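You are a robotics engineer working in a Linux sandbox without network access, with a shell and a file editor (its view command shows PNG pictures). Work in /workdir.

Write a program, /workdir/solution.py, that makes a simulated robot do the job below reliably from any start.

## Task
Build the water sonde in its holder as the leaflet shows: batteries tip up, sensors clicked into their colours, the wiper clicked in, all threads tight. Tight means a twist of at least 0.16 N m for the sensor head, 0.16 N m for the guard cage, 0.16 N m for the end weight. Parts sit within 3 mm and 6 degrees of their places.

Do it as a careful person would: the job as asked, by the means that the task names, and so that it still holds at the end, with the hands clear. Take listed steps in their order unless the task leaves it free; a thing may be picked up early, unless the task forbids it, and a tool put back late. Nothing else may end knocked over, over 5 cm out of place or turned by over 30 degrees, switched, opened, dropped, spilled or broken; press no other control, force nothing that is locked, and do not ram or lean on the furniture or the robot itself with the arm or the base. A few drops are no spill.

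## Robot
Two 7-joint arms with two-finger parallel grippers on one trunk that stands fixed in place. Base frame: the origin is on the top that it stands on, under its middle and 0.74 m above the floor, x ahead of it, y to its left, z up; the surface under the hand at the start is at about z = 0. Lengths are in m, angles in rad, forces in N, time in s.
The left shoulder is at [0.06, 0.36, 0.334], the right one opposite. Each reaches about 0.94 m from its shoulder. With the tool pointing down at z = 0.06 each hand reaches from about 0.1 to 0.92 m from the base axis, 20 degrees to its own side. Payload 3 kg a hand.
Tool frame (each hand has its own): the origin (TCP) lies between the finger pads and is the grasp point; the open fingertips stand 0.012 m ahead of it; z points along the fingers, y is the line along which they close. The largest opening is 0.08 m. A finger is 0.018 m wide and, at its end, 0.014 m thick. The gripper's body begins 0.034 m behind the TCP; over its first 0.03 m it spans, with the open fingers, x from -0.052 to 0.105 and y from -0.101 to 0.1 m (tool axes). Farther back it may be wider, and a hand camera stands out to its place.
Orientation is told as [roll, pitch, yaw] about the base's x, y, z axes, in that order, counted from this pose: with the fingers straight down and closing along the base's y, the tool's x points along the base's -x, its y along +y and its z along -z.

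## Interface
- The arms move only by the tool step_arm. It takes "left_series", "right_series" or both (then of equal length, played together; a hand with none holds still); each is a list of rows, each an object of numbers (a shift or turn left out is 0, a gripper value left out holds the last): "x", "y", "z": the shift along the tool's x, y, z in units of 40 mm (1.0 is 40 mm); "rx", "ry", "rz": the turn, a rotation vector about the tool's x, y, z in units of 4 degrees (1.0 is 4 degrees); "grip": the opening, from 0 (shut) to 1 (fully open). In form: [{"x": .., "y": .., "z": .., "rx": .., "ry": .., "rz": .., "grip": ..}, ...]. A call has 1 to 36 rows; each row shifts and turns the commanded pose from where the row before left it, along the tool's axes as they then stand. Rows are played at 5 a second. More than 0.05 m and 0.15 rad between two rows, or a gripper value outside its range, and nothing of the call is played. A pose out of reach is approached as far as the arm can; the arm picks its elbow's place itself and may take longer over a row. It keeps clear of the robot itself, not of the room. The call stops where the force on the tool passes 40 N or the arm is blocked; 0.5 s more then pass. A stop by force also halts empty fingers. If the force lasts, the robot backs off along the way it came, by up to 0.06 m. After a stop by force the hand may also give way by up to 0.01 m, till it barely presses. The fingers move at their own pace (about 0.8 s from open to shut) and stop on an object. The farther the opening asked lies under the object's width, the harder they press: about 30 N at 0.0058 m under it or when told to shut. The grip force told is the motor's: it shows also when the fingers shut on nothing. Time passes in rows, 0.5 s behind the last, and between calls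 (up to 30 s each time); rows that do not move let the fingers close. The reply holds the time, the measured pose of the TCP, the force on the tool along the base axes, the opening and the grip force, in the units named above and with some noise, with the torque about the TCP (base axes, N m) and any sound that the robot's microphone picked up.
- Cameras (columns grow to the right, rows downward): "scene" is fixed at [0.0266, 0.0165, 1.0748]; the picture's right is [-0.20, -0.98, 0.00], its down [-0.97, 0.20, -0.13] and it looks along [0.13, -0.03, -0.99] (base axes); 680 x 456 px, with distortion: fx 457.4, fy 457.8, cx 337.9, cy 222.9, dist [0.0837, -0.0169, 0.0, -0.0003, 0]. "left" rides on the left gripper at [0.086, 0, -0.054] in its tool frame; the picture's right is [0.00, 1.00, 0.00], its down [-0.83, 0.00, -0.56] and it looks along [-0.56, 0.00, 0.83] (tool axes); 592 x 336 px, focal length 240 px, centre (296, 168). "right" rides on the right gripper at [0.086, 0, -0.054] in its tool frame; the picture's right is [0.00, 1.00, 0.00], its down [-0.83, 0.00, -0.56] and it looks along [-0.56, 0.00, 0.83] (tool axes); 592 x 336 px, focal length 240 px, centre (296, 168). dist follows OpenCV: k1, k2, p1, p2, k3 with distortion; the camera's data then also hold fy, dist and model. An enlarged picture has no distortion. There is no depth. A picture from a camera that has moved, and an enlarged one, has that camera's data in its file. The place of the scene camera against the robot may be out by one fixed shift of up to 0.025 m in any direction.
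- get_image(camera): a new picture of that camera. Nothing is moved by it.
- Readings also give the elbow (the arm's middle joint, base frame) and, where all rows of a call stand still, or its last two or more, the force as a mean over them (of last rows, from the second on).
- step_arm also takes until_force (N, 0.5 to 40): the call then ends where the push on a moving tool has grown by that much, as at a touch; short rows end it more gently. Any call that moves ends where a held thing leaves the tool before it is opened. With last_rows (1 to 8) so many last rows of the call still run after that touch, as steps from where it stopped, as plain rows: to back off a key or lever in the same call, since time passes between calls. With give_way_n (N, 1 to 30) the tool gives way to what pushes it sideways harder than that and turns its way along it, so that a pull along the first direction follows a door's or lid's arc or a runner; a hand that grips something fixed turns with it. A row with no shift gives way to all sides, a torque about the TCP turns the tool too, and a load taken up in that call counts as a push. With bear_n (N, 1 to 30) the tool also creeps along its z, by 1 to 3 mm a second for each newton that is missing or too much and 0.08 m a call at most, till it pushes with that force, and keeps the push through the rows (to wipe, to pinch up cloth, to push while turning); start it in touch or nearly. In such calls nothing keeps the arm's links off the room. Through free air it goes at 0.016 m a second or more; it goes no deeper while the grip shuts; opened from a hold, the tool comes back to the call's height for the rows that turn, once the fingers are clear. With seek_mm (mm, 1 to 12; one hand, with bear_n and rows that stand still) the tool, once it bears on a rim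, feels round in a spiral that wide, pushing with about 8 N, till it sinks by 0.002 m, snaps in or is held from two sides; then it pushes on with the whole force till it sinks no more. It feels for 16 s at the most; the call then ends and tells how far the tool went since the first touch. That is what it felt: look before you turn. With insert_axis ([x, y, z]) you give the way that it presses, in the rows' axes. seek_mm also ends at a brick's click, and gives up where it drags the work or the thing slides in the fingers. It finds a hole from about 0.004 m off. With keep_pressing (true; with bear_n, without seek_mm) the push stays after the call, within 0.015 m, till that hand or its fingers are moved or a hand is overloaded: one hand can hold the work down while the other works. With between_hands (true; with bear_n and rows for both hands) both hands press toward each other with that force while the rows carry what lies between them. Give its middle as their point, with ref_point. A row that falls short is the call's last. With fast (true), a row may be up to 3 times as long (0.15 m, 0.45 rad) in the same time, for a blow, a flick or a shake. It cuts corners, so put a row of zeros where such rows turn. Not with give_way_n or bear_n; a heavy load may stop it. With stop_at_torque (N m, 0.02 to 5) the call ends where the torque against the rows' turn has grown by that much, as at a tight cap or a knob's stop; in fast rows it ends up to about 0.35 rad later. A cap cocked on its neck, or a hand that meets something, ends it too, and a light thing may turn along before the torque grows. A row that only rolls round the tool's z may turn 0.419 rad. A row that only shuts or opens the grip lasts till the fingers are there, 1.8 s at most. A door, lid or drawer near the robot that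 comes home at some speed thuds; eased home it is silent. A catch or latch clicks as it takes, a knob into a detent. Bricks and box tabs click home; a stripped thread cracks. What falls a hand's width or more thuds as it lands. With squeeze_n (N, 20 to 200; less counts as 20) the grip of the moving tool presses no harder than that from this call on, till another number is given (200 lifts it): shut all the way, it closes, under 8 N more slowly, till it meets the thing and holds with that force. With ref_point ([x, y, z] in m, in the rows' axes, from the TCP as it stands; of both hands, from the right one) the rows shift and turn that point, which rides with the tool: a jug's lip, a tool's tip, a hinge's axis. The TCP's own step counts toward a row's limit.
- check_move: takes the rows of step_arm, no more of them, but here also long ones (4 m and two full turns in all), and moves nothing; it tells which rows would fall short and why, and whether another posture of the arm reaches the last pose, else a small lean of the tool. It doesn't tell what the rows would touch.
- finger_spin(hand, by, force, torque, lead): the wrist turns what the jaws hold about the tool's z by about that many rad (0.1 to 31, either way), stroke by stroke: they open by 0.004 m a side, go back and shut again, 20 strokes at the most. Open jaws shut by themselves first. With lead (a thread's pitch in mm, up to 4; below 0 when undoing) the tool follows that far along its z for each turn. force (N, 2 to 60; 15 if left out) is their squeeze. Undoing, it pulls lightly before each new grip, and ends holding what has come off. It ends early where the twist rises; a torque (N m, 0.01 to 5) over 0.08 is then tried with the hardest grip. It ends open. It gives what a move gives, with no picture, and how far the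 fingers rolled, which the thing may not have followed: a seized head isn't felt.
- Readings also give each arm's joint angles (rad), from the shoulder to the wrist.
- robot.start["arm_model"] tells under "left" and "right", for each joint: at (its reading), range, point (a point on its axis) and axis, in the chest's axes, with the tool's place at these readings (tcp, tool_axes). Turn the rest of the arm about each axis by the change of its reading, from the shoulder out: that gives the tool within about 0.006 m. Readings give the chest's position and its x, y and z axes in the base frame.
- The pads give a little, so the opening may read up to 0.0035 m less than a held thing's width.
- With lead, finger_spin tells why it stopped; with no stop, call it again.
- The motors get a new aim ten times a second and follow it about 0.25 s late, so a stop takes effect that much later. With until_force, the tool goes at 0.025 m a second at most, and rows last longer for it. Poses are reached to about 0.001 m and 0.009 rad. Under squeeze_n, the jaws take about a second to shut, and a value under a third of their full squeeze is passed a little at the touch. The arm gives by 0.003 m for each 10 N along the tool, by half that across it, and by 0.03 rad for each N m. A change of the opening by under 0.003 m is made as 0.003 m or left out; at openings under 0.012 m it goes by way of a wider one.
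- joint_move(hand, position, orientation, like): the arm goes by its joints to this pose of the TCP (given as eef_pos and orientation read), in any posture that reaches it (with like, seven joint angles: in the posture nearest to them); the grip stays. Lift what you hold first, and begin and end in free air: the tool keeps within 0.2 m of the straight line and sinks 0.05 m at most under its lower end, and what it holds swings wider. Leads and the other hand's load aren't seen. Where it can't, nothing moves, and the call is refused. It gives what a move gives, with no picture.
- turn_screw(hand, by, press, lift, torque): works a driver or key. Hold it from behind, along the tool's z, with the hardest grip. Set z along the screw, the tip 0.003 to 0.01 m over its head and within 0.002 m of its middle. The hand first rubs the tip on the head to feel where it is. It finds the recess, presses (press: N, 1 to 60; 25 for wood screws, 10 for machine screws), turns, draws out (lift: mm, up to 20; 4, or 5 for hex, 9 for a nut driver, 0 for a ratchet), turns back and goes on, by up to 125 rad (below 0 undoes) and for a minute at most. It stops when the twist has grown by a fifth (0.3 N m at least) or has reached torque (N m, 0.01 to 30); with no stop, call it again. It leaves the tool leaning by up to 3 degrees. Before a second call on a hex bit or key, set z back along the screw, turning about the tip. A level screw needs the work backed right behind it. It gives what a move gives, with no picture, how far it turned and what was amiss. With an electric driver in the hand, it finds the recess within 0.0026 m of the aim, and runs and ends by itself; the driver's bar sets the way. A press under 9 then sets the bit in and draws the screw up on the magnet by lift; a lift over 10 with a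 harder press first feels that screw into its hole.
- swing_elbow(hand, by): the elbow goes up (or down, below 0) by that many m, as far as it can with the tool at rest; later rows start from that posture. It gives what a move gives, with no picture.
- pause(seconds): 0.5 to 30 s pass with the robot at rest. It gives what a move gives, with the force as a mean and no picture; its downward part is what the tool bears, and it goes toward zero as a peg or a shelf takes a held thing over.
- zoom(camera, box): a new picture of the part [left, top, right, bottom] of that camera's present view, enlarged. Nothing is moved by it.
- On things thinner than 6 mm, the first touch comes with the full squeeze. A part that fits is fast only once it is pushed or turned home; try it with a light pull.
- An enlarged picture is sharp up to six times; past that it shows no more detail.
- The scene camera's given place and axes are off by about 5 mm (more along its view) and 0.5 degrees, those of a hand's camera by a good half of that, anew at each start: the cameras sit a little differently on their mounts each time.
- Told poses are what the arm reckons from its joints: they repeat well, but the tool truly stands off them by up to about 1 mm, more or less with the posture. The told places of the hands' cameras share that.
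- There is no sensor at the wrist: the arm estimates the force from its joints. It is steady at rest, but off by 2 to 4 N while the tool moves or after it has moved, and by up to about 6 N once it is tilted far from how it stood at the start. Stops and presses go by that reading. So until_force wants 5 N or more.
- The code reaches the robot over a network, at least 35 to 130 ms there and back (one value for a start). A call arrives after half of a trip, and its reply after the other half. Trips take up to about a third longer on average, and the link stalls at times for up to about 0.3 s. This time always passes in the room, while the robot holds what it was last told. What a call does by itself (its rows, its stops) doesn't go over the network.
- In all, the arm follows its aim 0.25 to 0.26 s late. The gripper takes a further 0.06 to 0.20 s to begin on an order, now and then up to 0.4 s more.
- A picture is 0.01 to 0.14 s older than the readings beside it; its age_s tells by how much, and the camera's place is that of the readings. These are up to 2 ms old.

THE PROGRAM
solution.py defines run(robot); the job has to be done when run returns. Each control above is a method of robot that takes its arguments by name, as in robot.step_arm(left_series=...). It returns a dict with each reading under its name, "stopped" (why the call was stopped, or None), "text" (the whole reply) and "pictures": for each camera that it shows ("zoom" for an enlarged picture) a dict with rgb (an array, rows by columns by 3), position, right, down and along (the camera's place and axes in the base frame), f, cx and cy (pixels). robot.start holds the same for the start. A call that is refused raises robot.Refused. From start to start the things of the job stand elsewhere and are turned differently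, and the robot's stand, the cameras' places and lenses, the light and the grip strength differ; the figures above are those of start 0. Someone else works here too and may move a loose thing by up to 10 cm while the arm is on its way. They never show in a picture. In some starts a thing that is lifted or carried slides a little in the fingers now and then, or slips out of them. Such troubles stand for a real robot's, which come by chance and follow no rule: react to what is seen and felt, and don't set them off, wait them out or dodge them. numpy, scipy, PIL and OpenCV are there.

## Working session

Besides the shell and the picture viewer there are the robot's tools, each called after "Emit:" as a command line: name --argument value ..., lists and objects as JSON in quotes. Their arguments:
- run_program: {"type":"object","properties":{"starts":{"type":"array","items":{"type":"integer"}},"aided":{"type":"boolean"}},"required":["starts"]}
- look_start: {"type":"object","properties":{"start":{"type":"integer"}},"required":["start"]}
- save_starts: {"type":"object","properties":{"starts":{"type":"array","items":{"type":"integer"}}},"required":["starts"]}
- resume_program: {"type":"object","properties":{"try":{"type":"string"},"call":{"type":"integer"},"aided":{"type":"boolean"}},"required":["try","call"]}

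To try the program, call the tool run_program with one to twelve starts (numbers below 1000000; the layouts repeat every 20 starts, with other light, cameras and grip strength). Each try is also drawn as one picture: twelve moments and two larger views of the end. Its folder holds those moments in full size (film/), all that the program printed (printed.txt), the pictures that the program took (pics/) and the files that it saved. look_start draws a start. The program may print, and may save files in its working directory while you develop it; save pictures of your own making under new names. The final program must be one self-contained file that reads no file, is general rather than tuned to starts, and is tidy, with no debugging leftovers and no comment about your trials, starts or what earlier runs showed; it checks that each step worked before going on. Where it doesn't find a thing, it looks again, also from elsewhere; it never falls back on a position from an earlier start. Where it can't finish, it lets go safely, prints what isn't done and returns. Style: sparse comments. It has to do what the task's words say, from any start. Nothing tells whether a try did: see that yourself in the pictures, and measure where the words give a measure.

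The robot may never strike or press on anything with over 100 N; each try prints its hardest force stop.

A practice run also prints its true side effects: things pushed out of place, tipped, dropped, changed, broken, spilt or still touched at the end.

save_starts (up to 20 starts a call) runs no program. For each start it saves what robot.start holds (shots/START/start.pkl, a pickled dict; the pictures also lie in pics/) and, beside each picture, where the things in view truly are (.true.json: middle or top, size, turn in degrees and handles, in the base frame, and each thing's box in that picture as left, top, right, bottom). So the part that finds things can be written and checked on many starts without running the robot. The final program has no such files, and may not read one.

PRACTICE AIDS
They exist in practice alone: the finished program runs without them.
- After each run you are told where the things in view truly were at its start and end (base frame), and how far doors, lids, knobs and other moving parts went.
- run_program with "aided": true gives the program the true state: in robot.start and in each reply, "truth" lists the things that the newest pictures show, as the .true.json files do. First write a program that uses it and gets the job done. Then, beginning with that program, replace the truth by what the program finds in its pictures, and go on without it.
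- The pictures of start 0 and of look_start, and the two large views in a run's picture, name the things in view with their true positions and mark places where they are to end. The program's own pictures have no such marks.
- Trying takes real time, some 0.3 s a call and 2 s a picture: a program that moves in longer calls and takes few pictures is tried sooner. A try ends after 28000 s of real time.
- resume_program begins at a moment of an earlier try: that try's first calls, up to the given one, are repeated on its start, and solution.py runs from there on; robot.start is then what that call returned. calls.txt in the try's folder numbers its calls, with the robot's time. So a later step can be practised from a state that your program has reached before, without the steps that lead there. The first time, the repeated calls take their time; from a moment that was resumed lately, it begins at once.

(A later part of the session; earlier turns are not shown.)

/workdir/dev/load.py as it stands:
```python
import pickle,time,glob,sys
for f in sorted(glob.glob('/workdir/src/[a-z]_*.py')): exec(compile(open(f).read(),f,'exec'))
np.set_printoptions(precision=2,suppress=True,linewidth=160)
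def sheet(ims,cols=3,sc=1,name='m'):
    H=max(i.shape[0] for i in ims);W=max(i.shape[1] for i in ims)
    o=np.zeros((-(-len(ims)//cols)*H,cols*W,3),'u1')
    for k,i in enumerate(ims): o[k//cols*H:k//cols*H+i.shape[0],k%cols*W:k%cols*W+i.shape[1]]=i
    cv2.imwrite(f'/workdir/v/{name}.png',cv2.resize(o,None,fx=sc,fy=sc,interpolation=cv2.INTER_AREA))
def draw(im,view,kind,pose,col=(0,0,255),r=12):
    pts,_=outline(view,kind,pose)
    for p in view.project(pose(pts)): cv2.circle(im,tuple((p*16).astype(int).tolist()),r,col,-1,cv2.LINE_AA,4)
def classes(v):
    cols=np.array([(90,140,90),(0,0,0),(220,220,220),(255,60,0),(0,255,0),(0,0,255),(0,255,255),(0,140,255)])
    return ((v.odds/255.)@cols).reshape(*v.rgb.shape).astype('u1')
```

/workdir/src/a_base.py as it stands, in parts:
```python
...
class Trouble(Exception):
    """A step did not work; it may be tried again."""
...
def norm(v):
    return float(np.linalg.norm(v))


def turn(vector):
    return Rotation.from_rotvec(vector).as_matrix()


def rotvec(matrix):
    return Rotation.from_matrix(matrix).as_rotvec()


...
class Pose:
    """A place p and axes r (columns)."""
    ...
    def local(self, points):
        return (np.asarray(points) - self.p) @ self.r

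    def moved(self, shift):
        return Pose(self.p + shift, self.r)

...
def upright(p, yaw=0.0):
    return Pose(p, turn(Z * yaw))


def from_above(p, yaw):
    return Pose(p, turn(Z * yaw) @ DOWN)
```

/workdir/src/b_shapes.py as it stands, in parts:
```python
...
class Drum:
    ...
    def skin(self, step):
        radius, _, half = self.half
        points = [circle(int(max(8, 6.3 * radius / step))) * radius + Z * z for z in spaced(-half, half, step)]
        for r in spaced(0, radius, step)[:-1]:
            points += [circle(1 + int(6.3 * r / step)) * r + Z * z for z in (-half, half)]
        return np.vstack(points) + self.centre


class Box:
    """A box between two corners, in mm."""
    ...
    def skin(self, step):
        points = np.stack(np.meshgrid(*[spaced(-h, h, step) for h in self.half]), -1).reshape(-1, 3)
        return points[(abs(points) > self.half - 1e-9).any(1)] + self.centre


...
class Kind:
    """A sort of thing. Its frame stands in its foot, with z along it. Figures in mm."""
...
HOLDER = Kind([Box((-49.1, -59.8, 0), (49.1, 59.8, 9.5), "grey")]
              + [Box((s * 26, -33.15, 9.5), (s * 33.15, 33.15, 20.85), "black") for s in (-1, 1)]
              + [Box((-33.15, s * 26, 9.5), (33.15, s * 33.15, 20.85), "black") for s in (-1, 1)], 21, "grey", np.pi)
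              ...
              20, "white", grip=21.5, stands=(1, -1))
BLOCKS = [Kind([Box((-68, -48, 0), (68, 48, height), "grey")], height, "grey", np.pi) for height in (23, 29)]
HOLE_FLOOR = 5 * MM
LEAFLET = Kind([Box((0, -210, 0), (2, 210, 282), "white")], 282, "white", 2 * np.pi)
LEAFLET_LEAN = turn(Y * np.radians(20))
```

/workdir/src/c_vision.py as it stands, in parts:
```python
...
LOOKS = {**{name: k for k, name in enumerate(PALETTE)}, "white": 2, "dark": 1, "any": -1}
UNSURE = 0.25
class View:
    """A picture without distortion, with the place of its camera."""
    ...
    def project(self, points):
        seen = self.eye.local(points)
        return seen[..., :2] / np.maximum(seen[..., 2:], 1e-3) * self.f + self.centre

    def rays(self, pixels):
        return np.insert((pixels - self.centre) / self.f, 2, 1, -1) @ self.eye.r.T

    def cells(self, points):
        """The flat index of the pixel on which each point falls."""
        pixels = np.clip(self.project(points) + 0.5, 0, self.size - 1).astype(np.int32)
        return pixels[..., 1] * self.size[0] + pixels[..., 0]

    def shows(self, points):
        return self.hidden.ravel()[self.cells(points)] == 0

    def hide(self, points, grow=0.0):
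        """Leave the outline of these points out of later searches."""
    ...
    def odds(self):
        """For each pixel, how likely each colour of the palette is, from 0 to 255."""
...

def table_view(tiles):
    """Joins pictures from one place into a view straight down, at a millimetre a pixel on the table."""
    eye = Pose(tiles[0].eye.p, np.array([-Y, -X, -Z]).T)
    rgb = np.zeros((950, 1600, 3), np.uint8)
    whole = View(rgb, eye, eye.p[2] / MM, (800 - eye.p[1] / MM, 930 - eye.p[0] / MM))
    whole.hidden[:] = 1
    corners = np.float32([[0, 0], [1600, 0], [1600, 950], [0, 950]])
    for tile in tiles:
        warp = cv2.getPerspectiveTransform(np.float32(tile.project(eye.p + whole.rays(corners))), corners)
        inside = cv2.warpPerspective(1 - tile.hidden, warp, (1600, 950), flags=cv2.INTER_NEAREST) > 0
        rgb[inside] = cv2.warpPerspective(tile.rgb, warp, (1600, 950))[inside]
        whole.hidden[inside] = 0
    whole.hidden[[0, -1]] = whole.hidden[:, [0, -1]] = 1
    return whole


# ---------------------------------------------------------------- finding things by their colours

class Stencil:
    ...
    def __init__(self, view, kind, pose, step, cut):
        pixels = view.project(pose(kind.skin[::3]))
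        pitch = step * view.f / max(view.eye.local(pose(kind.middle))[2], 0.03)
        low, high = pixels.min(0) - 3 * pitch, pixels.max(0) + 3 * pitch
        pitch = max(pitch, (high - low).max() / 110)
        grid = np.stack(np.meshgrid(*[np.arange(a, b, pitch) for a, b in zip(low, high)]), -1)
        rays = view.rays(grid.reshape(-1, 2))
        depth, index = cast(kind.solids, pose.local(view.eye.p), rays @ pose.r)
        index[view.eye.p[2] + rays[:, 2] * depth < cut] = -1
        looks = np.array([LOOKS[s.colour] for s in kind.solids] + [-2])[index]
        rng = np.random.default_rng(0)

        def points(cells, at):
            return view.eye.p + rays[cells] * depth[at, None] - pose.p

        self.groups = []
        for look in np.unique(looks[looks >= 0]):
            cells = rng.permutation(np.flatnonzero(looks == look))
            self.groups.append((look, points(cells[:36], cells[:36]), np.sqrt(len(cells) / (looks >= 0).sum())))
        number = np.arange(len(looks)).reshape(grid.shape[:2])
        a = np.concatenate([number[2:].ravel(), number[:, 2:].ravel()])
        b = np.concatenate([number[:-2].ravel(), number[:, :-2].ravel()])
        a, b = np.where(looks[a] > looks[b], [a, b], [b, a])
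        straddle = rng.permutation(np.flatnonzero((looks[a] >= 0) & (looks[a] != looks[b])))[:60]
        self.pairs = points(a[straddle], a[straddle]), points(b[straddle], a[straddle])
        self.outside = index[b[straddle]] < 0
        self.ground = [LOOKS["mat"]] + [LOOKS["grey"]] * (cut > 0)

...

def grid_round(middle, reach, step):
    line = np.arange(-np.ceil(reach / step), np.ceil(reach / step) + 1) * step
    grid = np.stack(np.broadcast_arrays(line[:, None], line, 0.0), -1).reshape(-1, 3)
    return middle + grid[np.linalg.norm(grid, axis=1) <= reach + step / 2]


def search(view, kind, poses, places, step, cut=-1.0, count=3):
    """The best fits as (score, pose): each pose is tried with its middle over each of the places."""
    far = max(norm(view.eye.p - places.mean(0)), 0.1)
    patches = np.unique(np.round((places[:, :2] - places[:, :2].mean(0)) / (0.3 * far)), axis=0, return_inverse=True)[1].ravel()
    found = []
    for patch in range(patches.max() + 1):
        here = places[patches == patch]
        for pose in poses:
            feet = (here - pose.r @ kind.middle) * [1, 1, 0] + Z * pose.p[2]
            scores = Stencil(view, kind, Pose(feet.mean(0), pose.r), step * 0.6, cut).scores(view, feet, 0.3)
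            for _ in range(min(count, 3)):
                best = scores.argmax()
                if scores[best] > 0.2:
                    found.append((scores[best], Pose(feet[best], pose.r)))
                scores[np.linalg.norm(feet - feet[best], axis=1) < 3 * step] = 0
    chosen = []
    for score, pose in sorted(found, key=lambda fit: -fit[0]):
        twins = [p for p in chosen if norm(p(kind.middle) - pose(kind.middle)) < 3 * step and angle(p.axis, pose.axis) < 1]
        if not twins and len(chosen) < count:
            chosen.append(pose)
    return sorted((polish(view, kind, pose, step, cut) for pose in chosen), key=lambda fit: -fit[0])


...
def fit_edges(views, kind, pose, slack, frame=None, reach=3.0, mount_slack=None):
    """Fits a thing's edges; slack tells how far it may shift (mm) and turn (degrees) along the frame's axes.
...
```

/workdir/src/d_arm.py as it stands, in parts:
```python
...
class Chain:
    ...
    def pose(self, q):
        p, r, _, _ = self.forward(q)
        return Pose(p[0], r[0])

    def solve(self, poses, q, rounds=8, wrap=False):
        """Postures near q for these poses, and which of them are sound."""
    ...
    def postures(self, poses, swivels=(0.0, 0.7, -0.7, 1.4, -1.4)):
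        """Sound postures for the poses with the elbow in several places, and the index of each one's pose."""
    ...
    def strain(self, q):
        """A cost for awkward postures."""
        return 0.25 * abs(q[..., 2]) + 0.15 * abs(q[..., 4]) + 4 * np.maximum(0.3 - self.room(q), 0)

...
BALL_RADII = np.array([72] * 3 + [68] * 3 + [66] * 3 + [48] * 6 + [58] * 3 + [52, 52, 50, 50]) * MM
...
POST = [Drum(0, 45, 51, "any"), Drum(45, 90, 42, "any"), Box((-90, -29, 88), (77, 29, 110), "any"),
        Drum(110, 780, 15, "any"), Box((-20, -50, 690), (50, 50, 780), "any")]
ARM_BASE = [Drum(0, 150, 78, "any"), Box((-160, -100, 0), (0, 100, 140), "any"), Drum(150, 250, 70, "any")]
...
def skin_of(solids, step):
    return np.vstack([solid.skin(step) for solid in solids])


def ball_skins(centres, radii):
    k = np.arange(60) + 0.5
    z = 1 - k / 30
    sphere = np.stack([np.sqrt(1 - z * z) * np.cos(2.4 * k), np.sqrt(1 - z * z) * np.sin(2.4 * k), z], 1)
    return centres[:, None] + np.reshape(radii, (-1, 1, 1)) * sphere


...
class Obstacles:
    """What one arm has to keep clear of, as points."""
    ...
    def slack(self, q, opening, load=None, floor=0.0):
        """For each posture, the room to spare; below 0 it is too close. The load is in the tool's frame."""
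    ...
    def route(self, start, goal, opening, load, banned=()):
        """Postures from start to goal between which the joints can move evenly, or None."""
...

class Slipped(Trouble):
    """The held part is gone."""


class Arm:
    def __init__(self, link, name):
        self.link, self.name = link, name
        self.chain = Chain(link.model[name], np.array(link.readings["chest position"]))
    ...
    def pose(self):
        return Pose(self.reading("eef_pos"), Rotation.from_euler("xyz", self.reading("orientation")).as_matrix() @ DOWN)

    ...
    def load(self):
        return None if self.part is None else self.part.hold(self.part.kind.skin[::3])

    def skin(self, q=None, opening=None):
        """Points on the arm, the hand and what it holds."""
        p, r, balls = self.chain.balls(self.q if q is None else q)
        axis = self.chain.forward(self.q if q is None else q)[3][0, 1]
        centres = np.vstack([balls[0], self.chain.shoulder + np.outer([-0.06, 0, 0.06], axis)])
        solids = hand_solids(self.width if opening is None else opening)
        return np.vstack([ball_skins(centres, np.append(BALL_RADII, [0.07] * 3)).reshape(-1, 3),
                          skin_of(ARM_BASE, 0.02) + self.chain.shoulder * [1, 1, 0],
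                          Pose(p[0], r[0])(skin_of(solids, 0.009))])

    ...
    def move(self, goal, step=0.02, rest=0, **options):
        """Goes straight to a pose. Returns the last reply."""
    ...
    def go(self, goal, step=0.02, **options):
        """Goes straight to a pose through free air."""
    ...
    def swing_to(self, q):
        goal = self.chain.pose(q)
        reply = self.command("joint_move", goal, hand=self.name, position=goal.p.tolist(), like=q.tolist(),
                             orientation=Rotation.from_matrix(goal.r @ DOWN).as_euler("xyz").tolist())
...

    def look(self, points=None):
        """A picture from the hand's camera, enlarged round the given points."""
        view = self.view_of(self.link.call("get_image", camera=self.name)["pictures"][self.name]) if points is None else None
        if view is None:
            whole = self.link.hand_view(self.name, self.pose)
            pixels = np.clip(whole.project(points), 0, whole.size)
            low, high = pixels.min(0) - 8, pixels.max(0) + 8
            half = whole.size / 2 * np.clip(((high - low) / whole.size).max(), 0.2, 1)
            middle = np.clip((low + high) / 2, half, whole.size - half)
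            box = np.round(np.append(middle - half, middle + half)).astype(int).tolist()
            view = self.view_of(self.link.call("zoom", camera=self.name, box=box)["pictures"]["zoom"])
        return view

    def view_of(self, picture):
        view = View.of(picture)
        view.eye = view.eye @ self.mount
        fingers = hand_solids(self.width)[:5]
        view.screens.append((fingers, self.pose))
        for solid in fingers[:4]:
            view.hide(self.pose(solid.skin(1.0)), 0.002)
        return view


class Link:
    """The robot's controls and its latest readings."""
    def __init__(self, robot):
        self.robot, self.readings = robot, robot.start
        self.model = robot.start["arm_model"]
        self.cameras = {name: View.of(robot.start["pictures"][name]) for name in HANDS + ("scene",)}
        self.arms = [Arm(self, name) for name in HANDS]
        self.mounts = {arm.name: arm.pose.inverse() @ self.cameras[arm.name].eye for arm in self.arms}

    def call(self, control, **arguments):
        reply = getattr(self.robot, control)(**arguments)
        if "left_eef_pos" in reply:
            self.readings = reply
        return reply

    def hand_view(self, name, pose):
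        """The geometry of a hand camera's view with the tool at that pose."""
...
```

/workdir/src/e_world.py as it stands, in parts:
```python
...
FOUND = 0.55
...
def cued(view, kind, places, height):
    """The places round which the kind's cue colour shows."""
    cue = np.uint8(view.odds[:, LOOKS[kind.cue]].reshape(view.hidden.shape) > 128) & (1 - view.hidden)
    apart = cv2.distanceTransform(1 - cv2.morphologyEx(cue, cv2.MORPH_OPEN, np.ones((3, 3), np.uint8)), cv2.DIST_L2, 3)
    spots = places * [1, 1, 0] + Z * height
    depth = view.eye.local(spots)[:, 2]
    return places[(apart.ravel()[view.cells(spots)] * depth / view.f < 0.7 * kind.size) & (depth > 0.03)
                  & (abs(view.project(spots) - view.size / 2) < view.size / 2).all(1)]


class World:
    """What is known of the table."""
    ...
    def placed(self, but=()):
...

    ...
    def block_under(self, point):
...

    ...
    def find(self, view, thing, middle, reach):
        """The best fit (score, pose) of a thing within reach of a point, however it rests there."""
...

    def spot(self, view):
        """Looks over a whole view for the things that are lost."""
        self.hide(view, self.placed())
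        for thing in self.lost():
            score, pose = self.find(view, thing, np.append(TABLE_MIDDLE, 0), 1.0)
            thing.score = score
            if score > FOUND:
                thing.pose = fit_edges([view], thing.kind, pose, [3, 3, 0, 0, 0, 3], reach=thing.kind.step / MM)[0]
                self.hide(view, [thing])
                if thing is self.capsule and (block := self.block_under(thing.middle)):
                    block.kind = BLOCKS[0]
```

View /workdir/v/n.png

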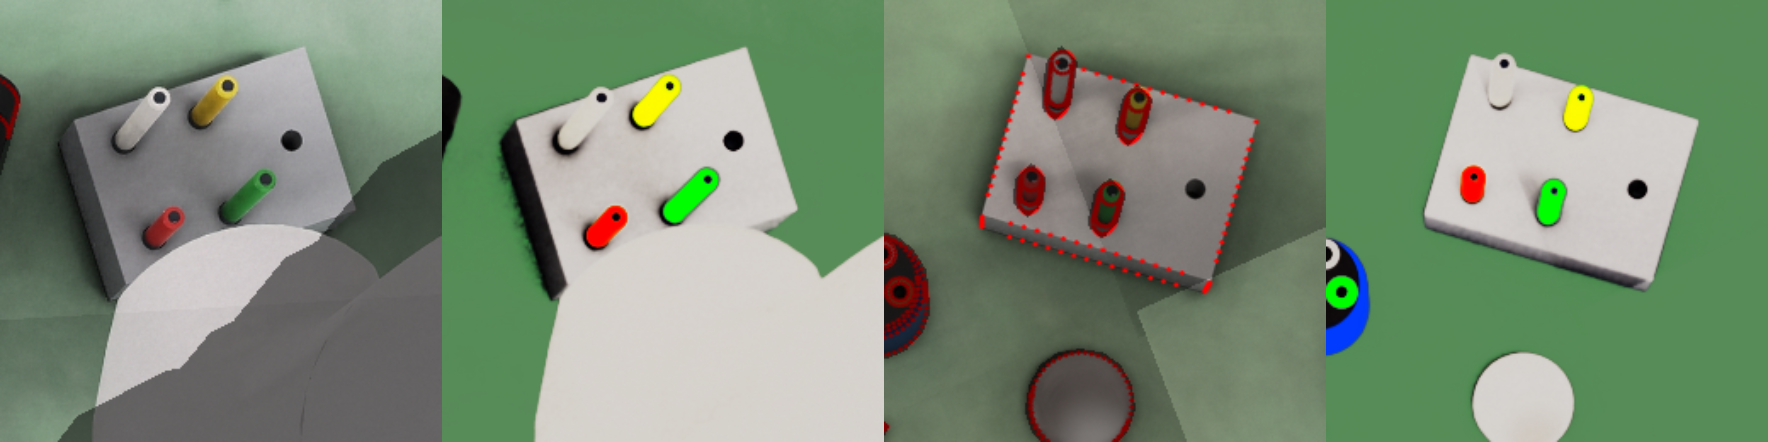

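View /workdir/v/m.png

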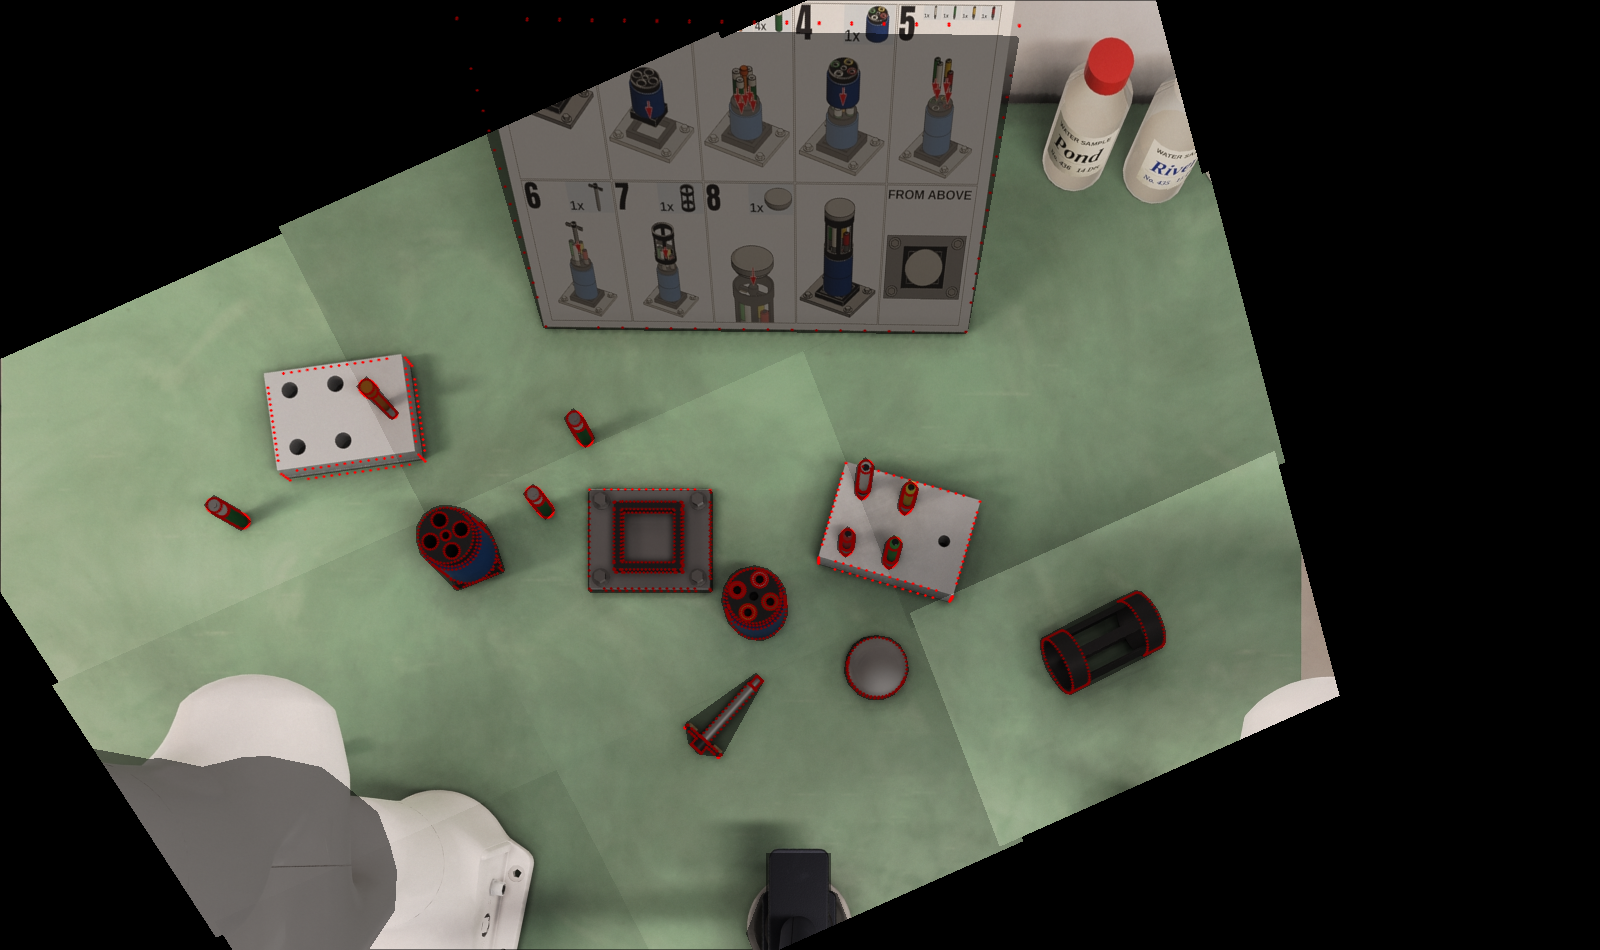

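```bash
cd /workdir && python - <<'E'
exec(open('dev/load.py').read())
import json
for n in range(20):
    st=pickle.load(open(f'shots/{n}/start.pkl','rb'))
    class R: start=st
    L=Link(R)
    T={}
    for f in glob.glob(f'shots/{n}/pics/*.true.json')+glob.glob(f'shots/{n}/*.true.json'):
        j=json.load(open(f)); j=j if isinstance(j,list) else j.get('things',j)
        for x in j: T[(x['name'],tuple(x.get('centre',x.get('middle',[0,0,0]))))]=x
    lf=[k[1] for k in T if k[0]=='leaflet']
    oth=np.array([k[1] for k in T if k[0]!='leaflet'])
    p=st['pictures']['right']; m=L.mounts['right']
    print(n,p['rgb'].shape[:2],round(p['f']),p['cx'],p['cy'],'dist' in p,(m.p*1e3).round(),m.axis,(L.mounts['left'].p*1e3).round(),'| sh',L.arms[0].chain.shoulder.round(3),'| leaf',lf[0][0] if lf else None,'maxx',oth[:,0].max(),len(oth),'z0',[round(a.pose.p[2],2) for a in L.arms],[round(a.pose.p[0],2) for a in L.arms])
E
```

```text
0 (336, 592) 240 296.0 168.0 False [ 86.  -1. -55.] [-0.56  0.    0.83] [ 85.   1. -54.] | sh [0.06 0.36 0.33] | leaf 0.584 maxx 0.451 15 z0 [np.float64(0.3), np.float64(0.33)] [np.float64(0.47), np.float64(0.56)]
1 (336, 592) 240 296.0 168.0 False [ 86.  -1. -54.] [-0.56 -0.    0.83] [ 85.   0. -55.] | sh [0.06 0.36 0.33] | leaf None maxx 0.76 16 z0 [np.float64(0.33), np.float64(0.27)] [np.float64(0.61), np.float64(0.53)]
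2 (336, 592) 240 296.0 168.0 False [ 86.  -1. -54.] [-0.56  0.    0.83] [ 85.   0. -54.] | sh [0.06 0.36 0.33] | leaf 0.586 maxx 0.66 15 z0 [np.float64(0.3), np.float64(0.27)] [np.float64(0.48), np.float64(0.61)]
3 (336, 592) 240 296.0 168.0 False [ 85.  -1. -54.] [-0.56 -0.    0.83] [ 85.   0. -54.] | sh [0.06 0.36 0.33] | leaf 0.638 maxx 0.71 15 z0 [np.float64(0.26), np.float64(0.34)] [np.float64(0.68), np.float64(0.57)]
4 (336, 592) 240 296.0 168.0 False [ 86.  -1. -54.] [-0.56 -0.    0.83] [ 85.   0. -55.] | sh [0.06 0.36 0.33] | leaf 0.673 maxx 0.569 15 z0 [np.float64(0.24), np.float64(0.35)] [np.float64(0.59), np.float64(0.42)]
5 (336, 592) 240 296.0 168.0 False [ 85.  -1. -55.] [-0.56  0.    0.83] [ 85.   1. -55.] | sh [0.06 0.36 0.33] | leaf None maxx 0.76 16 z0 [np.float64(0.25), np.float64(0.29)] [np.float64(0.62), np.float64(0.57)]
6 (336, 592) 240 296.0 168.0 False [ 85.  -1. -54.] [-0.56  0.    0.83] [ 85.   0. -54.] | sh [0.06 0.36 0.33] | leaf 0.637 maxx 0.71 15 z0 [np.float64(0.25), np.float64(0.3)] [np.float64(0.63), np.float64(0.59)]
7 (336, 592) 240 296.0 168.0 False [ 86.  -1. -55.] [-0.56 -0.    0.83] [ 85.   1. -54.] | sh [0.06 0.36 0.33] | leaf 0.681 maxx 0.496 15 z0 [np.float64(0.25), np.float64(0.33)] [np.float64(0.55), np.float64(0.55)]
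8 (336, 592) 240 296.0 168.0 False [ 85.  -1. -55.] [-0.56  0.    0.83] [ 85.   0. -54.] | sh [0.06 0.36 0.33] | leaf 0.551 maxx 0.393 15 z0 [np.float64(0.32), np.float64(0.32)] [np.float64(0.57), np.float64(0.44)]
9 (336, 592) 240 296.0 168.0 False [ 86.  -1. -55.] [-0.56  0.    0.83] [ 85.   0. -54.] | sh [0.06 0.36 0.33] | leaf 0.687 maxx 0.516 15 z0 [np.float64(0.34), np.float64(0.29)] [np.float64(0.57), np.float64(0.59)]
10 (336, 592) 240 296.0 168.0 False [ 85.  -1. -55.] [-0.56 -0.    0.83] [ 85.   1. -55.] | sh [0.06 0.36 0.33] | leaf 0.679 maxx 0.614 15 z0 [np.float64(0.31), np.float64(0.35)] [np.float64(0.6), np.float64(0.41)]
11 (336, 592) 240 296.0 168.0 False [ 86.  -1. -55.] [-0.56 -0.    0.83] [ 85.   0. -54.] | sh [0.06 0.36 0.33] | leaf 0.682 maxx 0.584 15 z0 [np.float64(0.25), np.float64(0.24)] [np.float64(0.55), np.float64(0.55)]
12 (336, 592) 240 296.0 168.0 False [ 86.  -1. -55.] [-0.56  0.    0.83] [ 85.   0. -54.] | sh [0.06 0.36 0.33] | leaf 0.669 maxx 0.494 15 z0 [np.float64(0.31), np.float64(0.33)] [np.float64(0.54), np.float64(0.55)]
13 (336, 592) 240 296.0 168.0 False [ 86.  -1. -54.] [-0.56  0.    0.83] [ 85.   0. -55.] | sh [0.06 0.36 0.33] | leaf 0.591 maxx 0.66 15 z0 [np.float64(0.27), np.float64(0.34)] [np.float64(0.56), np.float64(0.47)]
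14 (336, 592) 240 296.0 168.0 False [ 86.  -1. -54.] [-0.56 -0.    0.83] [ 85.   1. -54.] | sh [0.06 0.36 0.33] | leaf 0.689 maxx 0.76 15 z0 [np.float64(0.31), np.float64(0.25)] [np.float64(0.49), np.float64(0.59)]
15 (336, 592) 240 296.0 168.0 False [ 86.  -1. -55.] [-0.56  0.    0.83] [ 86.   1. -54.] | sh [0.06 0.36 0.33] | leaf 0.615 maxx 0.462 15 z0 [np.float64(0.27), np.float64(0.35)] [np.float64(0.56), np.float64(0.46)]
16 (336, 592) 240 296.0 168.0 False [ 86.  -1. -55.] [-0.56 -0.    0.83] [ 85.   1. -55.] | sh [0.06 0.36 0.33] | leaf 0.688 maxx 0.484 15 z0 [np.float64(0.32), np.float64(0.34)] [np.float64(0.58), np.float64(0.64)]
17 (336, 592) 240 296.0 168.0 False [ 86.  -1. -55.] [-0.56  0.    0.83] [ 84.   1. -55.] | sh [0.06 0.36 0.33] | leaf 0.692 maxx 0.536 15 z0 [np.float64(0.27), np.float64(0.28)] [np.float64(0.5), np.float64(0.62)]
18 (336, 592) 240 296.0 168.0 False [ 86.  -1. -55.] [-0.56 -0.    0.83] [ 85.   0. -54.] | sh [0.06 0.36 0.33] | leaf 0.683 maxx 0.76 15 z0 [np.float64(0.33), np.float64(0.34)] [np.float64(0.48), np.float64(0.65)]
19 (336, 592) 240 296.0 168.0 False [ 86.  -1. -54.] [-0.56 -0.    0.83] [ 85.   0. -54.] | sh [0.06 0.36 0.33] | leaf 0.683 maxx 0.76 15 z0 [np.float64(0.33), np.float64(0.33)] [np.float64(0.62), np.float64(0.63)]
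```

```bash
cd /workdir && python - <<'E'
s=open('src/c_vision.py').read()
# faster cells
s=s.replace('''    def cells(self, points):
        """The flat index of the pixel on which each point falls."""
        pixels = np.clip(self.project(points) + 0.5, 0, self.size - 1).astype(np.int32)
        return pixels[..., 1] * self.size[0] + pixels[..., 0]

    def shows(self, points):
        return self.hidden.ravel()[self.cells(points)] == 0
''','''    def cells(self, places, offsets=np.zeros((1, 3))):
        """The flat index of the pixel on which each offset from each place falls."""
        x, y, z = np.float32(self.eye.local(places).T)[:, :, None] + np.float32((offsets @ self.eye.r).T)[:, None]
        scale = np.float32(self.f) / np.maximum(z, np.float32(1e-3))
        column, row = (np.clip(a * scale + np.float32(c + 0.5), 0, np.float32(n - 1)).astype(np.int32)
                       for a, c, n in zip((x, y), self.centre, self.size))
        return row * np.int32(self.size[0]) + column
''')
a=s.index("def table_view("); b=s.index("# ---------------------------------------------------------------- finding things by")
s=s[:a]+'''def table_view(tiles):
    """Joins pictures from one place into a view straight down, at a millimetre a pixel on the table."""
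    eye, size = Pose(tiles[0].eye.p, np.array([-Y, -X, -Z]).T), (1100, 900)
    whole = View(np.zeros((size[1], size[0], 3), np.uint8), eye, eye.p[2] / MM, (550, 860 - eye.p[0] / MM))
    whole.hidden[:] = 1
    corners = np.float32([[0, 0], [1, 0], [1, 1], [0, 1]]) * np.float32(size)
    for tile in tiles:
        warp = cv2.getPerspectiveTransform(np.float32(tile.project(eye.p + whole.rays(corners))), corners)
        inside = cv2.warpPerspective(1 - tile.hidden, warp, size, flags=cv2.INTER_NEAREST) > 0
        whole.rgb[inside] = cv2.warpPerspective(tile.rgb, warp, size)[inside]
        whole.hidden[inside] = 0
    whole.hidden[[0, -1]] = whole.hidden[:, [0, -1]] = 1
    return whole


'''+s[b:]
a=s.index("        self.outside = index[b[straddle]] < 0"); b=s.index("def grid_round(")
s=s[:a]+'''        self.around = (2 * self.pairs[1] - self.pairs[0])[index[b[straddle]] < 0]
        self.ground = [LOOKS["mat"]] + [LOOKS["grey"]] * (cut > 0)

    def scores(self, view, places, quick=False):
        """How well the thing fits at each place, from 0 to 1. A quick look skips places that lack a main colour."""
        hidden, tones = view.hidden.ravel(), view.tones.reshape(-1, 3)
        result, live = np.zeros(len(places)), np.arange(len(places))
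        if not self.groups or len(self.pairs[0]) == 0:
            return result
        for count, least in ((5, 0.15), (16, 0.3)) if quick else ():
            for look, points, weight in self.groups:
                if weight > 0.35:
                    live = live[view.odds[view.cells(places[live], points[:count]), look].mean(1) > 255 * least]
        places, logs = places[live], 0.0
        for look, points, weight in self.groups:
            cells = view.cells(places, points)
            logs += weight * np.log(np.where(hidden[cells], UNSURE, view.odds[cells, look] / 255).mean(1) + 0.02)
        colour = np.exp(logs / sum(weight for _, _, weight in self.groups))
        inner, outer = (view.cells(places, points) for points in self.pairs)
        change = abs(tones[inner] - tones[outer])
        contrast = np.minimum(np.maximum(np.maximum(change[..., 0], change[..., 1]), change[..., 2]) / 0.22, 1) ** 2
        contrast = np.where(hidden[inner] | hidden[outer], UNSURE, contrast).mean(1) + 0.02
        around = view.cells(places, self.around)
        ground = np.where(hidden[around], 0.6, sum(view.odds[around, look] / 255 for look in self.ground))
        result[live] = (colour * contrast) ** 0.6 * ((ground.sum(1) + 1) / (around.shape[1] + 1)) ** 0.35
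        return result


'''+s[b:]
s=s.replace("step * 0.6, cut).scores(view, feet, 0.3)","step * 0.6, cut).scores(view, feet, quick=True)")
open('src/c_vision.py','w').write(s)

s=open('src/b_shapes.py').read()
s=s.replace('''BLOCKS = [Kind([Box((-68, -48, 0), (68, 48, height), "grey")], height, "grey", np.pi) for height in (23, 29)]''',
'''BLOCKS = [Kind([Box((-68, -48, 0), (68, 48, top), "any"), Box((-68, -48, top), (68, 48, top + 0.1), "grey", sharp=False)],
               top, "grey", np.pi) for top in (23, 29)]''')
open('src/b_shapes.py','w').write(s)

s=open('src/e_world.py').read()
s=s.replace("apart.ravel()[view.cells(spots)]","apart.ravel()[view.cells(spots)[:, 0]]")
a=s.index("    def spot(self, view):")
s=s[:a]+'''    def spot(self, views, things):
        """Looks over whole views for these things."""
        for view in views:
            self.hide(view, self.placed(but=things))
        for thing in things:
            thing.pose = None
        for thing in (t for t in self.things if t in things):
            score, pose = max((self.find(view, thing, view.eye.p, 0.7) for view in views), key=lambda fit: fit[0])
            thing.score = score
            if score > FOUND:
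                thing.pose = fit_edges(views, thing.kind, pose, [3, 3, 0, 0, 0, 3], reach=thing.kind.step / MM)[0]
                for view in views:
                    self.hide(view, [thing])
                if thing is self.capsule and (block := self.block_under(thing.middle)):
                    block.kind = BLOCKS[0]

    def points(self, but=()):
        """Points on all that stands on the table, and on the wall behind it."""
        if self.leaflet.pose is None:
            return Box((400, -600, 0), (900, 600, 280), "any").skin(0.03)
        foot = upright(self.leaflet.pose.p, self.leaflet.pose.yaw)
        back = foot(Pose([0.193, 0, 0], LEAFLET_LEAN.T)(LEAFLET.skin[::4]))
        wall = Box((0, -900, 0), (0, 900, 900), "any").skin(0.03) + X * (foot.p[0] + 0.24)
        return np.vstack([back, wall, self.strangers] + [thing.skin for thing in self.placed(but)])
'''
open('src/e_world.py','w').write(s)

s=open('src/d_arm.py').read()
s=s.replace('''class Slipped(Trouble):
    """The held part is gone."""
''','''class Slipped(Trouble):
    """The held part is gone."""


class Refused(Trouble):
    """The robot would not make a move."""
''')
s=s.replace('''        reply = getattr(self.robot, control)(**arguments)
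''','''        try:
            reply = getattr(self.robot, control)(**arguments)
        except self.robot.Refused as refusal:
            raise Refused(str(refusal)) from None
''')
a=s.index("    def look(self, points=None):"); b=s.index("    def view_of(")
s=s[:a]+'''    def look(self, points):
        """A picture from the hand's camera, enlarged round these points."""
        whole = self.link.hand_view(self.name, self.pose)
        pixels = np.clip(whole.project(points), 0, whole.size)
        low, high = pixels.min(0) - 8, pixels.max(0) + 8
        half = whole.size / 2 * np.clip(((high - low) / whole.size).max(), 0.2, 1)
        middle = np.clip((low + high) / 2, half, whole.size - half)
        return self.zoom(np.append(middle - half, middle + half))

    def zoom(self, box):
        reply = self.link.call("zoom", camera=self.name, box=np.round(box).astype(int).tolist())
        return self.view_of(reply["pictures"]["zoom"])

'''+s[b:]
s=s.replace('for name in HANDS + ("scene",)}','for name in HANDS}')
s=s.replace('''        return np.vstack([ball_skins(centres, np.append(BALL_RADII, [0.07] * 3)).reshape(-1, 3),
                          skin_of(ARM_BASE, 0.02) + self.chain.shoulder * [1, 1, 0],
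                          Pose(p[0], r[0])(skin_of(solids, 0.009))])''','''        hand = [skin_of(solids[:5], 0.005), skin_of(solids[5:], 0.012)] + ([] if self.part is None else [self.load])
        return np.vstack([ball_skins(centres, np.append(BALL_RADII, [0.07] * 3)).reshape(-1, 3),
                          skin_of(ARM_BASE, 0.02) + self.chain.shoulder * [1, 1, 0], Pose(p[0], r[0])(np.vstack(hand))])''')
open('src/d_arm.py','w').write(s)
E
cat > src/f_bench.py <<'E'


# ---------------------------------------------------------------- moving about and looking

PARK = np.array([-1.7, -0.05, 0.0, 2.0, 0.0, 1.15, -0.5])
POST_SKIN = skin_of(POST, 0.01)
OPEN = 0.08
# Places of a hand's camera for a view of the table: x, y toward the hand's own side, z, and the hand's yaw.
LOOKOUTS = [(0.33, 0.27, 0.65, np.pi), (0.42, 0.05, 0.55, 0.0), (0.35, 0.52, 0.55, np.pi), (0.45, 0.35, 0.55, np.pi / 2)]
TILES = [(left, top, left + 240, top + 136) for left in (58, 294) for top in (0, 132)]


def viewpoint(point, yaw, height):
    """A pose with the fingers down at that height, from which the hand's camera has the point well in view."""
    pose = from_above([point[0], point[1], height], yaw)
    return pose.moved(pose.r[:, 0] * (0.53 * (height + 0.054 - point[2]) - 0.086))


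class Bench:
    """The two arms at the table."""

    def __init__(self, robot):
        self.link, self.world = Link(robot), World()
        self.arms = self.link.arms

    def other(self, arm):
        return self.arms[1 - self.arms.index(arm)]

    def obstacles(self, arm, other_q=None, but=()):
        return Obstacles(arm.chain, np.vstack([POST_SKIN, self.other(arm).skin(other_q), self.world.points(but)]))

    def travel(self, arm, q):
        """Takes the arm to a posture, round whatever is in the way."""
        banned = []
        while len(banned) < 6:
            way = self.obstacles(arm).route(arm.q, q, arm.width, arm.load, banned)
            if way is None:
                break
            try:
                for step in way:
                    leg = arm.q, step
                    arm.swing_to(step)
                self.link.call("pause", seconds=0.5)
                return
            except Refused:
                banned.append(leg)
        raise Trouble(f"the {arm.name} arm finds no way")

    def park(self, arm):
        if norm(arm.pose.p - arm.chain.pose(PARK).p) > 0.03:
            self.travel(arm, PARK)

    def visit(self, arm, poses):
        """Goes to the handiest of these poses in free air. Returns whether one could be reached."""
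        q, _ = arm.chain.postures(poses)
        if len(q):
            q = q[self.obstacles(arm).slack(q, arm.width, arm.load) > 0.015]
        if len(q):
            self.travel(arm, q[(arm.chain.strain(q) + 0.2 * abs(q - arm.q).max(1)).argmin()])
        return len(q) > 0

    def overview(self, arm, lookout):
        """A view of the table from a lookout, or None."""
        x, y, z, yaw = lookout
        eye = np.array([x, y * np.sign(arm.chain.shoulder[1]), z])
        axes = [from_above(eye, yaw + aside).r @ turn(Y * np.radians(30)) for aside in (0.0, 0.15, -0.15)]
        if not self.visit(arm, [Pose(eye - r @ self.link.mounts[arm.name].p, r) for r in axes]):
            return None
        view = table_view([arm.zoom(box) for box in TILES])
        for solid in POST[:3]:
            view.hide(solid.skin(1.0))
        for each in self.arms:
            view.hide(ARM_BASE[0].skin(1.0) + each.chain.shoulder * [1, 1, 0])
        return view

    def calibrate(self, arm):
        """Finds how the hand's camera sits on its mount, from views of the holder on all sides."""
        holder, views = self.world.holder, []
        for yaw, height in ((-np.pi, 0.24), (-np.pi, 0.14), (-np.pi / 2, 0.14), (0, 0.14), (0, 0.24), (np.pi / 2, 0.24)):
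            if self.visit(arm, [viewpoint(holder.middle, yaw + aside, height) for aside in (0, 0.3, -0.3)]):
                views.append(arm.look(holder.skin))
                views[-1].screens += [(t.kind.bodies, t.pose) for t in self.world.placed([holder])]
        pose, share, mount = fit_edges(views, HOLDER, holder.pose, [8, 8, 0.3, 0, 0, 3], reach=8, mount_slack=[3] * 3 + [0.3] * 3)
        if len(views) < 3 or share < 0.4:
            raise Trouble(f"the {arm.name} camera could not be set on the holder")
        holder.pose, arm.mount = pose, arm.mount @ mount
E
cat > solution.py <<'E'
exec(open('/workdir/dev/load.py').read())
def run(robot):
    B=Bench(robot); L=B.link; log=[]; call=L.call
    def spy(c,**a):
        r=call(c,**a)
        if c=='zoom': log.append((a['camera'],dict(r['pictures']['zoom']),{k:v for k,v in L.readings.items() if k not in('pictures','truth')},r.get('truth')))
        return r
    L.call=spy
    for a in B.arms: a.go(a.pose.moved(Z*(0.42-a.pose.p[2])),0.04)
    V=[B.overview(a,LOOKOUTS[0]) for a in B.arms]; t=time.process_time()
    W=B.world; W.spot(V,[W.leaflet,W.holder]); print('cpu',round(time.process_time()-t,1),W.holder.pose.p*1e3)
    try:
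      for a in B.arms:
        B.park(B.other(a))
        try: B.calibrate(a)
        except Trouble as e: print(e)
        print(a.name,len(log),W.holder.pose.p*1e3,a.mount.p*1e3,np.degrees(rotvec(a.mount.r)))
    finally: pickle.dump((log,L.model),open('data.pkl','wb'))
E
python dev/t3.py 22 2>&1 | tail -3; python - <<'E'
exec(open('/workdir/dev/load.py').read())
st=pickle.load(open('/workdir/shots/3/start.pkl','rb'))
class R: start=st
B=Bench(R)
for a in B.arms:
  for x,y,z,yaw in LOOKOUTS:
    eye=np.array([x,y*np.sign(a.chain.shoulder[1]),z]); axes=[from_above(eye,yaw+s).r@turn(Y*np.radians(30)) for s in (0,.15,-.15)]
    q,i=a.chain.postures([Pose(eye-r@B.link.mounts[a.name].p,r) for r in axes])
    print(len(q), q[a.chain.strain(q).argmin()] if len(q) else None)
print(a.chain.low,a.chain.high)
E
```

```text
    W=World(); t=time.time(); W.spot(v); o=[]
                              ~~~~~~^^^
TypeError: World.spot() missing 1 required positional argument: 'things'
9 [ 0.49 -1.28 -0.    2.54 -0.17  1.38 -2.81]
15 [0.53 0.19 0.04 1.47 0.22 1.96 0.46]
6 [-1.39 -1.15  0.29  2.66  0.78  1.53  1.73]
15 [-0.42 -0.39  0.07  2.16  0.48  1.64  1.03]
9 [ 0.49 -1.28 -0.    2.55 -0.17  1.38 -2.82]
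15 [0.54 0.19 0.04 1.47 0.22 1.96 0.46]
6 [-1.4  -1.15  0.3   2.66  0.79  1.53  1.73]
15 [ 0.46 -0.37 -0.07  2.14 -0.47  1.66 -1.  ]
[-2.86 -1.73 -2.86  0.1  -2.86 -0.58 -3.65] [2.86 1.73 2.86 3.04 2.86 3.12 2.08]
```

```bash
cd /workdir && sed -i 's/^LOOKOUTS = .*/LOOKOUTS = [(0.3, 0.27, 0.65, 0.0), (0.45, 0.05, 0.55, np.pi), (0.35, 0.52, 0.55, 0.0), (0.45, 0.35, 0.55, np.pi \/ 2)]/; s/turn(Y \* np.radians(30))/turn(Y * np.radians(20))/' src/f_bench.py && python - <<'E'
exec(open('/workdir/dev/load.py').read())
st=pickle.load(open('/workdir/shots/3/start.pkl','rb'))
class R: start=st
B=Bench(R)
for a in B.arms:
  for x,y,z,yaw in LOOKOUTS:
    eye=np.array([x,y*np.sign(a.chain.shoulder[1]),z]); axes=[from_above(eye,yaw+s).r@turn(Y*np.radians(20)) for s in (0,.15,-.15)]
    q,i=a.chain.postures([Pose(eye-r@B.link.mounts[a.name].p,r) for r in axes])
    print(len(q), q[a.chain.strain(q).argmin()] if len(q) else None)
E
cat > dev/fake.py <<'E'
# kinematic stand-in for the robot: no physics, grey pictures
import pickle,numpy as np
class Fake:
    class Refused(Exception): pass
    def __init__(s,n,G):
        s.G=G; s.start=pickle.load(open(f'/workdir/shots/{n}/start.pkl','rb')); s.rd={k:v for k,v in s.start.items() if k!='pictures'}
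        s.ch={h:G['Chain'](s.start['arm_model'][h],np.array(s.start['chest position'])) for h in ('left','right')}; s.t=0; s.n=0
        for h in s.ch: s.set(h,np.array(s.rd[h+'_joint angles']))
    def set(s,h,q):
        G=s.G; P=s.ch[h].pose(q); s.rd[h+'_joint angles']=list(q); s.rd[h+'_eef_pos']=list(P.p); s.rd[h+'_orientation']=list(G['Rotation'].from_matrix(P.r@G['DOWN']).as_euler('xyz'))
    def rep(s): s.n+=1; return dict(s.rd,stopped=None,text='',heard=None)
    def pause(s,seconds): s.t+=seconds; return s.rep()
    def joint_move(s,hand,position,orientation,like):
        s.t+=.9+abs(np.array(like)-s.rd[hand+'_joint angles']).max()/.7; s.set(hand,np.array(like)); return s.rep()
    def step_arm(s,**a):
        G=s.G
        for h in s.ch:
            for r in a.get(h+'_series',[]):
                q=np.array(s.rd[h+'_joint angles']); P=s.ch[h].pose(q); s.t+=.2
                P=P@G['Pose'](np.array([r.get(k,0) for k in 'xyz'])*.04,G['turn'](np.radians(4)*np.array([r.get('r'+k,0) for k in 'xyz'])))
                s.set(h,s.ch[h].solve([P],q)[0][0])
                if 'grip' in r: s.rd[h+'_width']=r['grip']*.08
        s.t+=.5; return s.rep()
    def zoom(s,camera,box):
        G=s.G; P=s.ch[camera].pose(np.array(s.rd[camera+'_joint angles']))@G['Pose']([.086,0,-.054],np.array([[0,1,0],[-.83,0,-.56],[-.56,0,.83]]).T); k=592/(box[2]-box[0])
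        return {'pictures':{'zoom':dict(rgb=np.full((336,592,3),(90,140,100),'u1'),position=P.p,right=P.r[:,0],down=P.r[:,1],along=P.r[:,2],f=240*k,cx=(296-box[0])*k,cy=(168-box[1])*k)}}
E
python - <<'E'
import runpy,sys; sys.path.insert(0,'/workdir/dev')
from fake import Fake
import os; os.chdir('/tmp')
G=runpy.run_path('/workdir/solution.py'); G=G['run'].__globals__
def spot(s,V,T):
    s.holder.pose=G['upright']([.35,.05,0]); s.leaflet.pose=G['Pose']([.5,0,0],G['LEAFLET_LEAN'])
G['World'].spot=spot
for n in (0,8): f=Fake(n,G); G['run'](f); print(f.t,f.n)
E
```

```text
15 [ 0.28 -0.45 -0.    1.87  0.05  2.07  0.15]
12 [ 0.87 -0.53 -0.05  2.33 -0.27  1.08 -2.37]
15 [-0.38 -0.31 -0.01  2.   -0.09  1.78 -0.25]
15 [-0.34 -0.41  0.05  2.14  0.33  1.57  1.09]
15 [ 0.28 -0.45 -0.    1.87  0.05  2.07  0.15]
12 [ 0.87 -0.53 -0.05  2.33 -0.27  1.08 -2.37]
15 [-0.38 -0.31 -0.01  2.01 -0.09  1.78 -0.25]
15 [ 0.39 -0.4  -0.05  2.12 -0.32  1.59 -1.05]
cpu 0.0 [350.  50.   0.]
the left camera could not be set on the holder
left 14 [350.  50.   0.] [0. 0. 0.] [0. 0. 0.]
the right camera could not be set on the holder
right 20 [350.  50.   0.] [0. 0. 0.] [0. 0. 0.]
66.46719179208941 39
cpu 0.0 [350.  50.   0.]
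the left camera could not be set on the holder
left 14 [350.  50.   0.] [0. 0. 0.] [0. 0. 0.]
the right camera could not be set on the holder
right 20 [350.  50.   0.] [0. 0. 0.] [0. 0. 0.]
66.28082727643775 39
```

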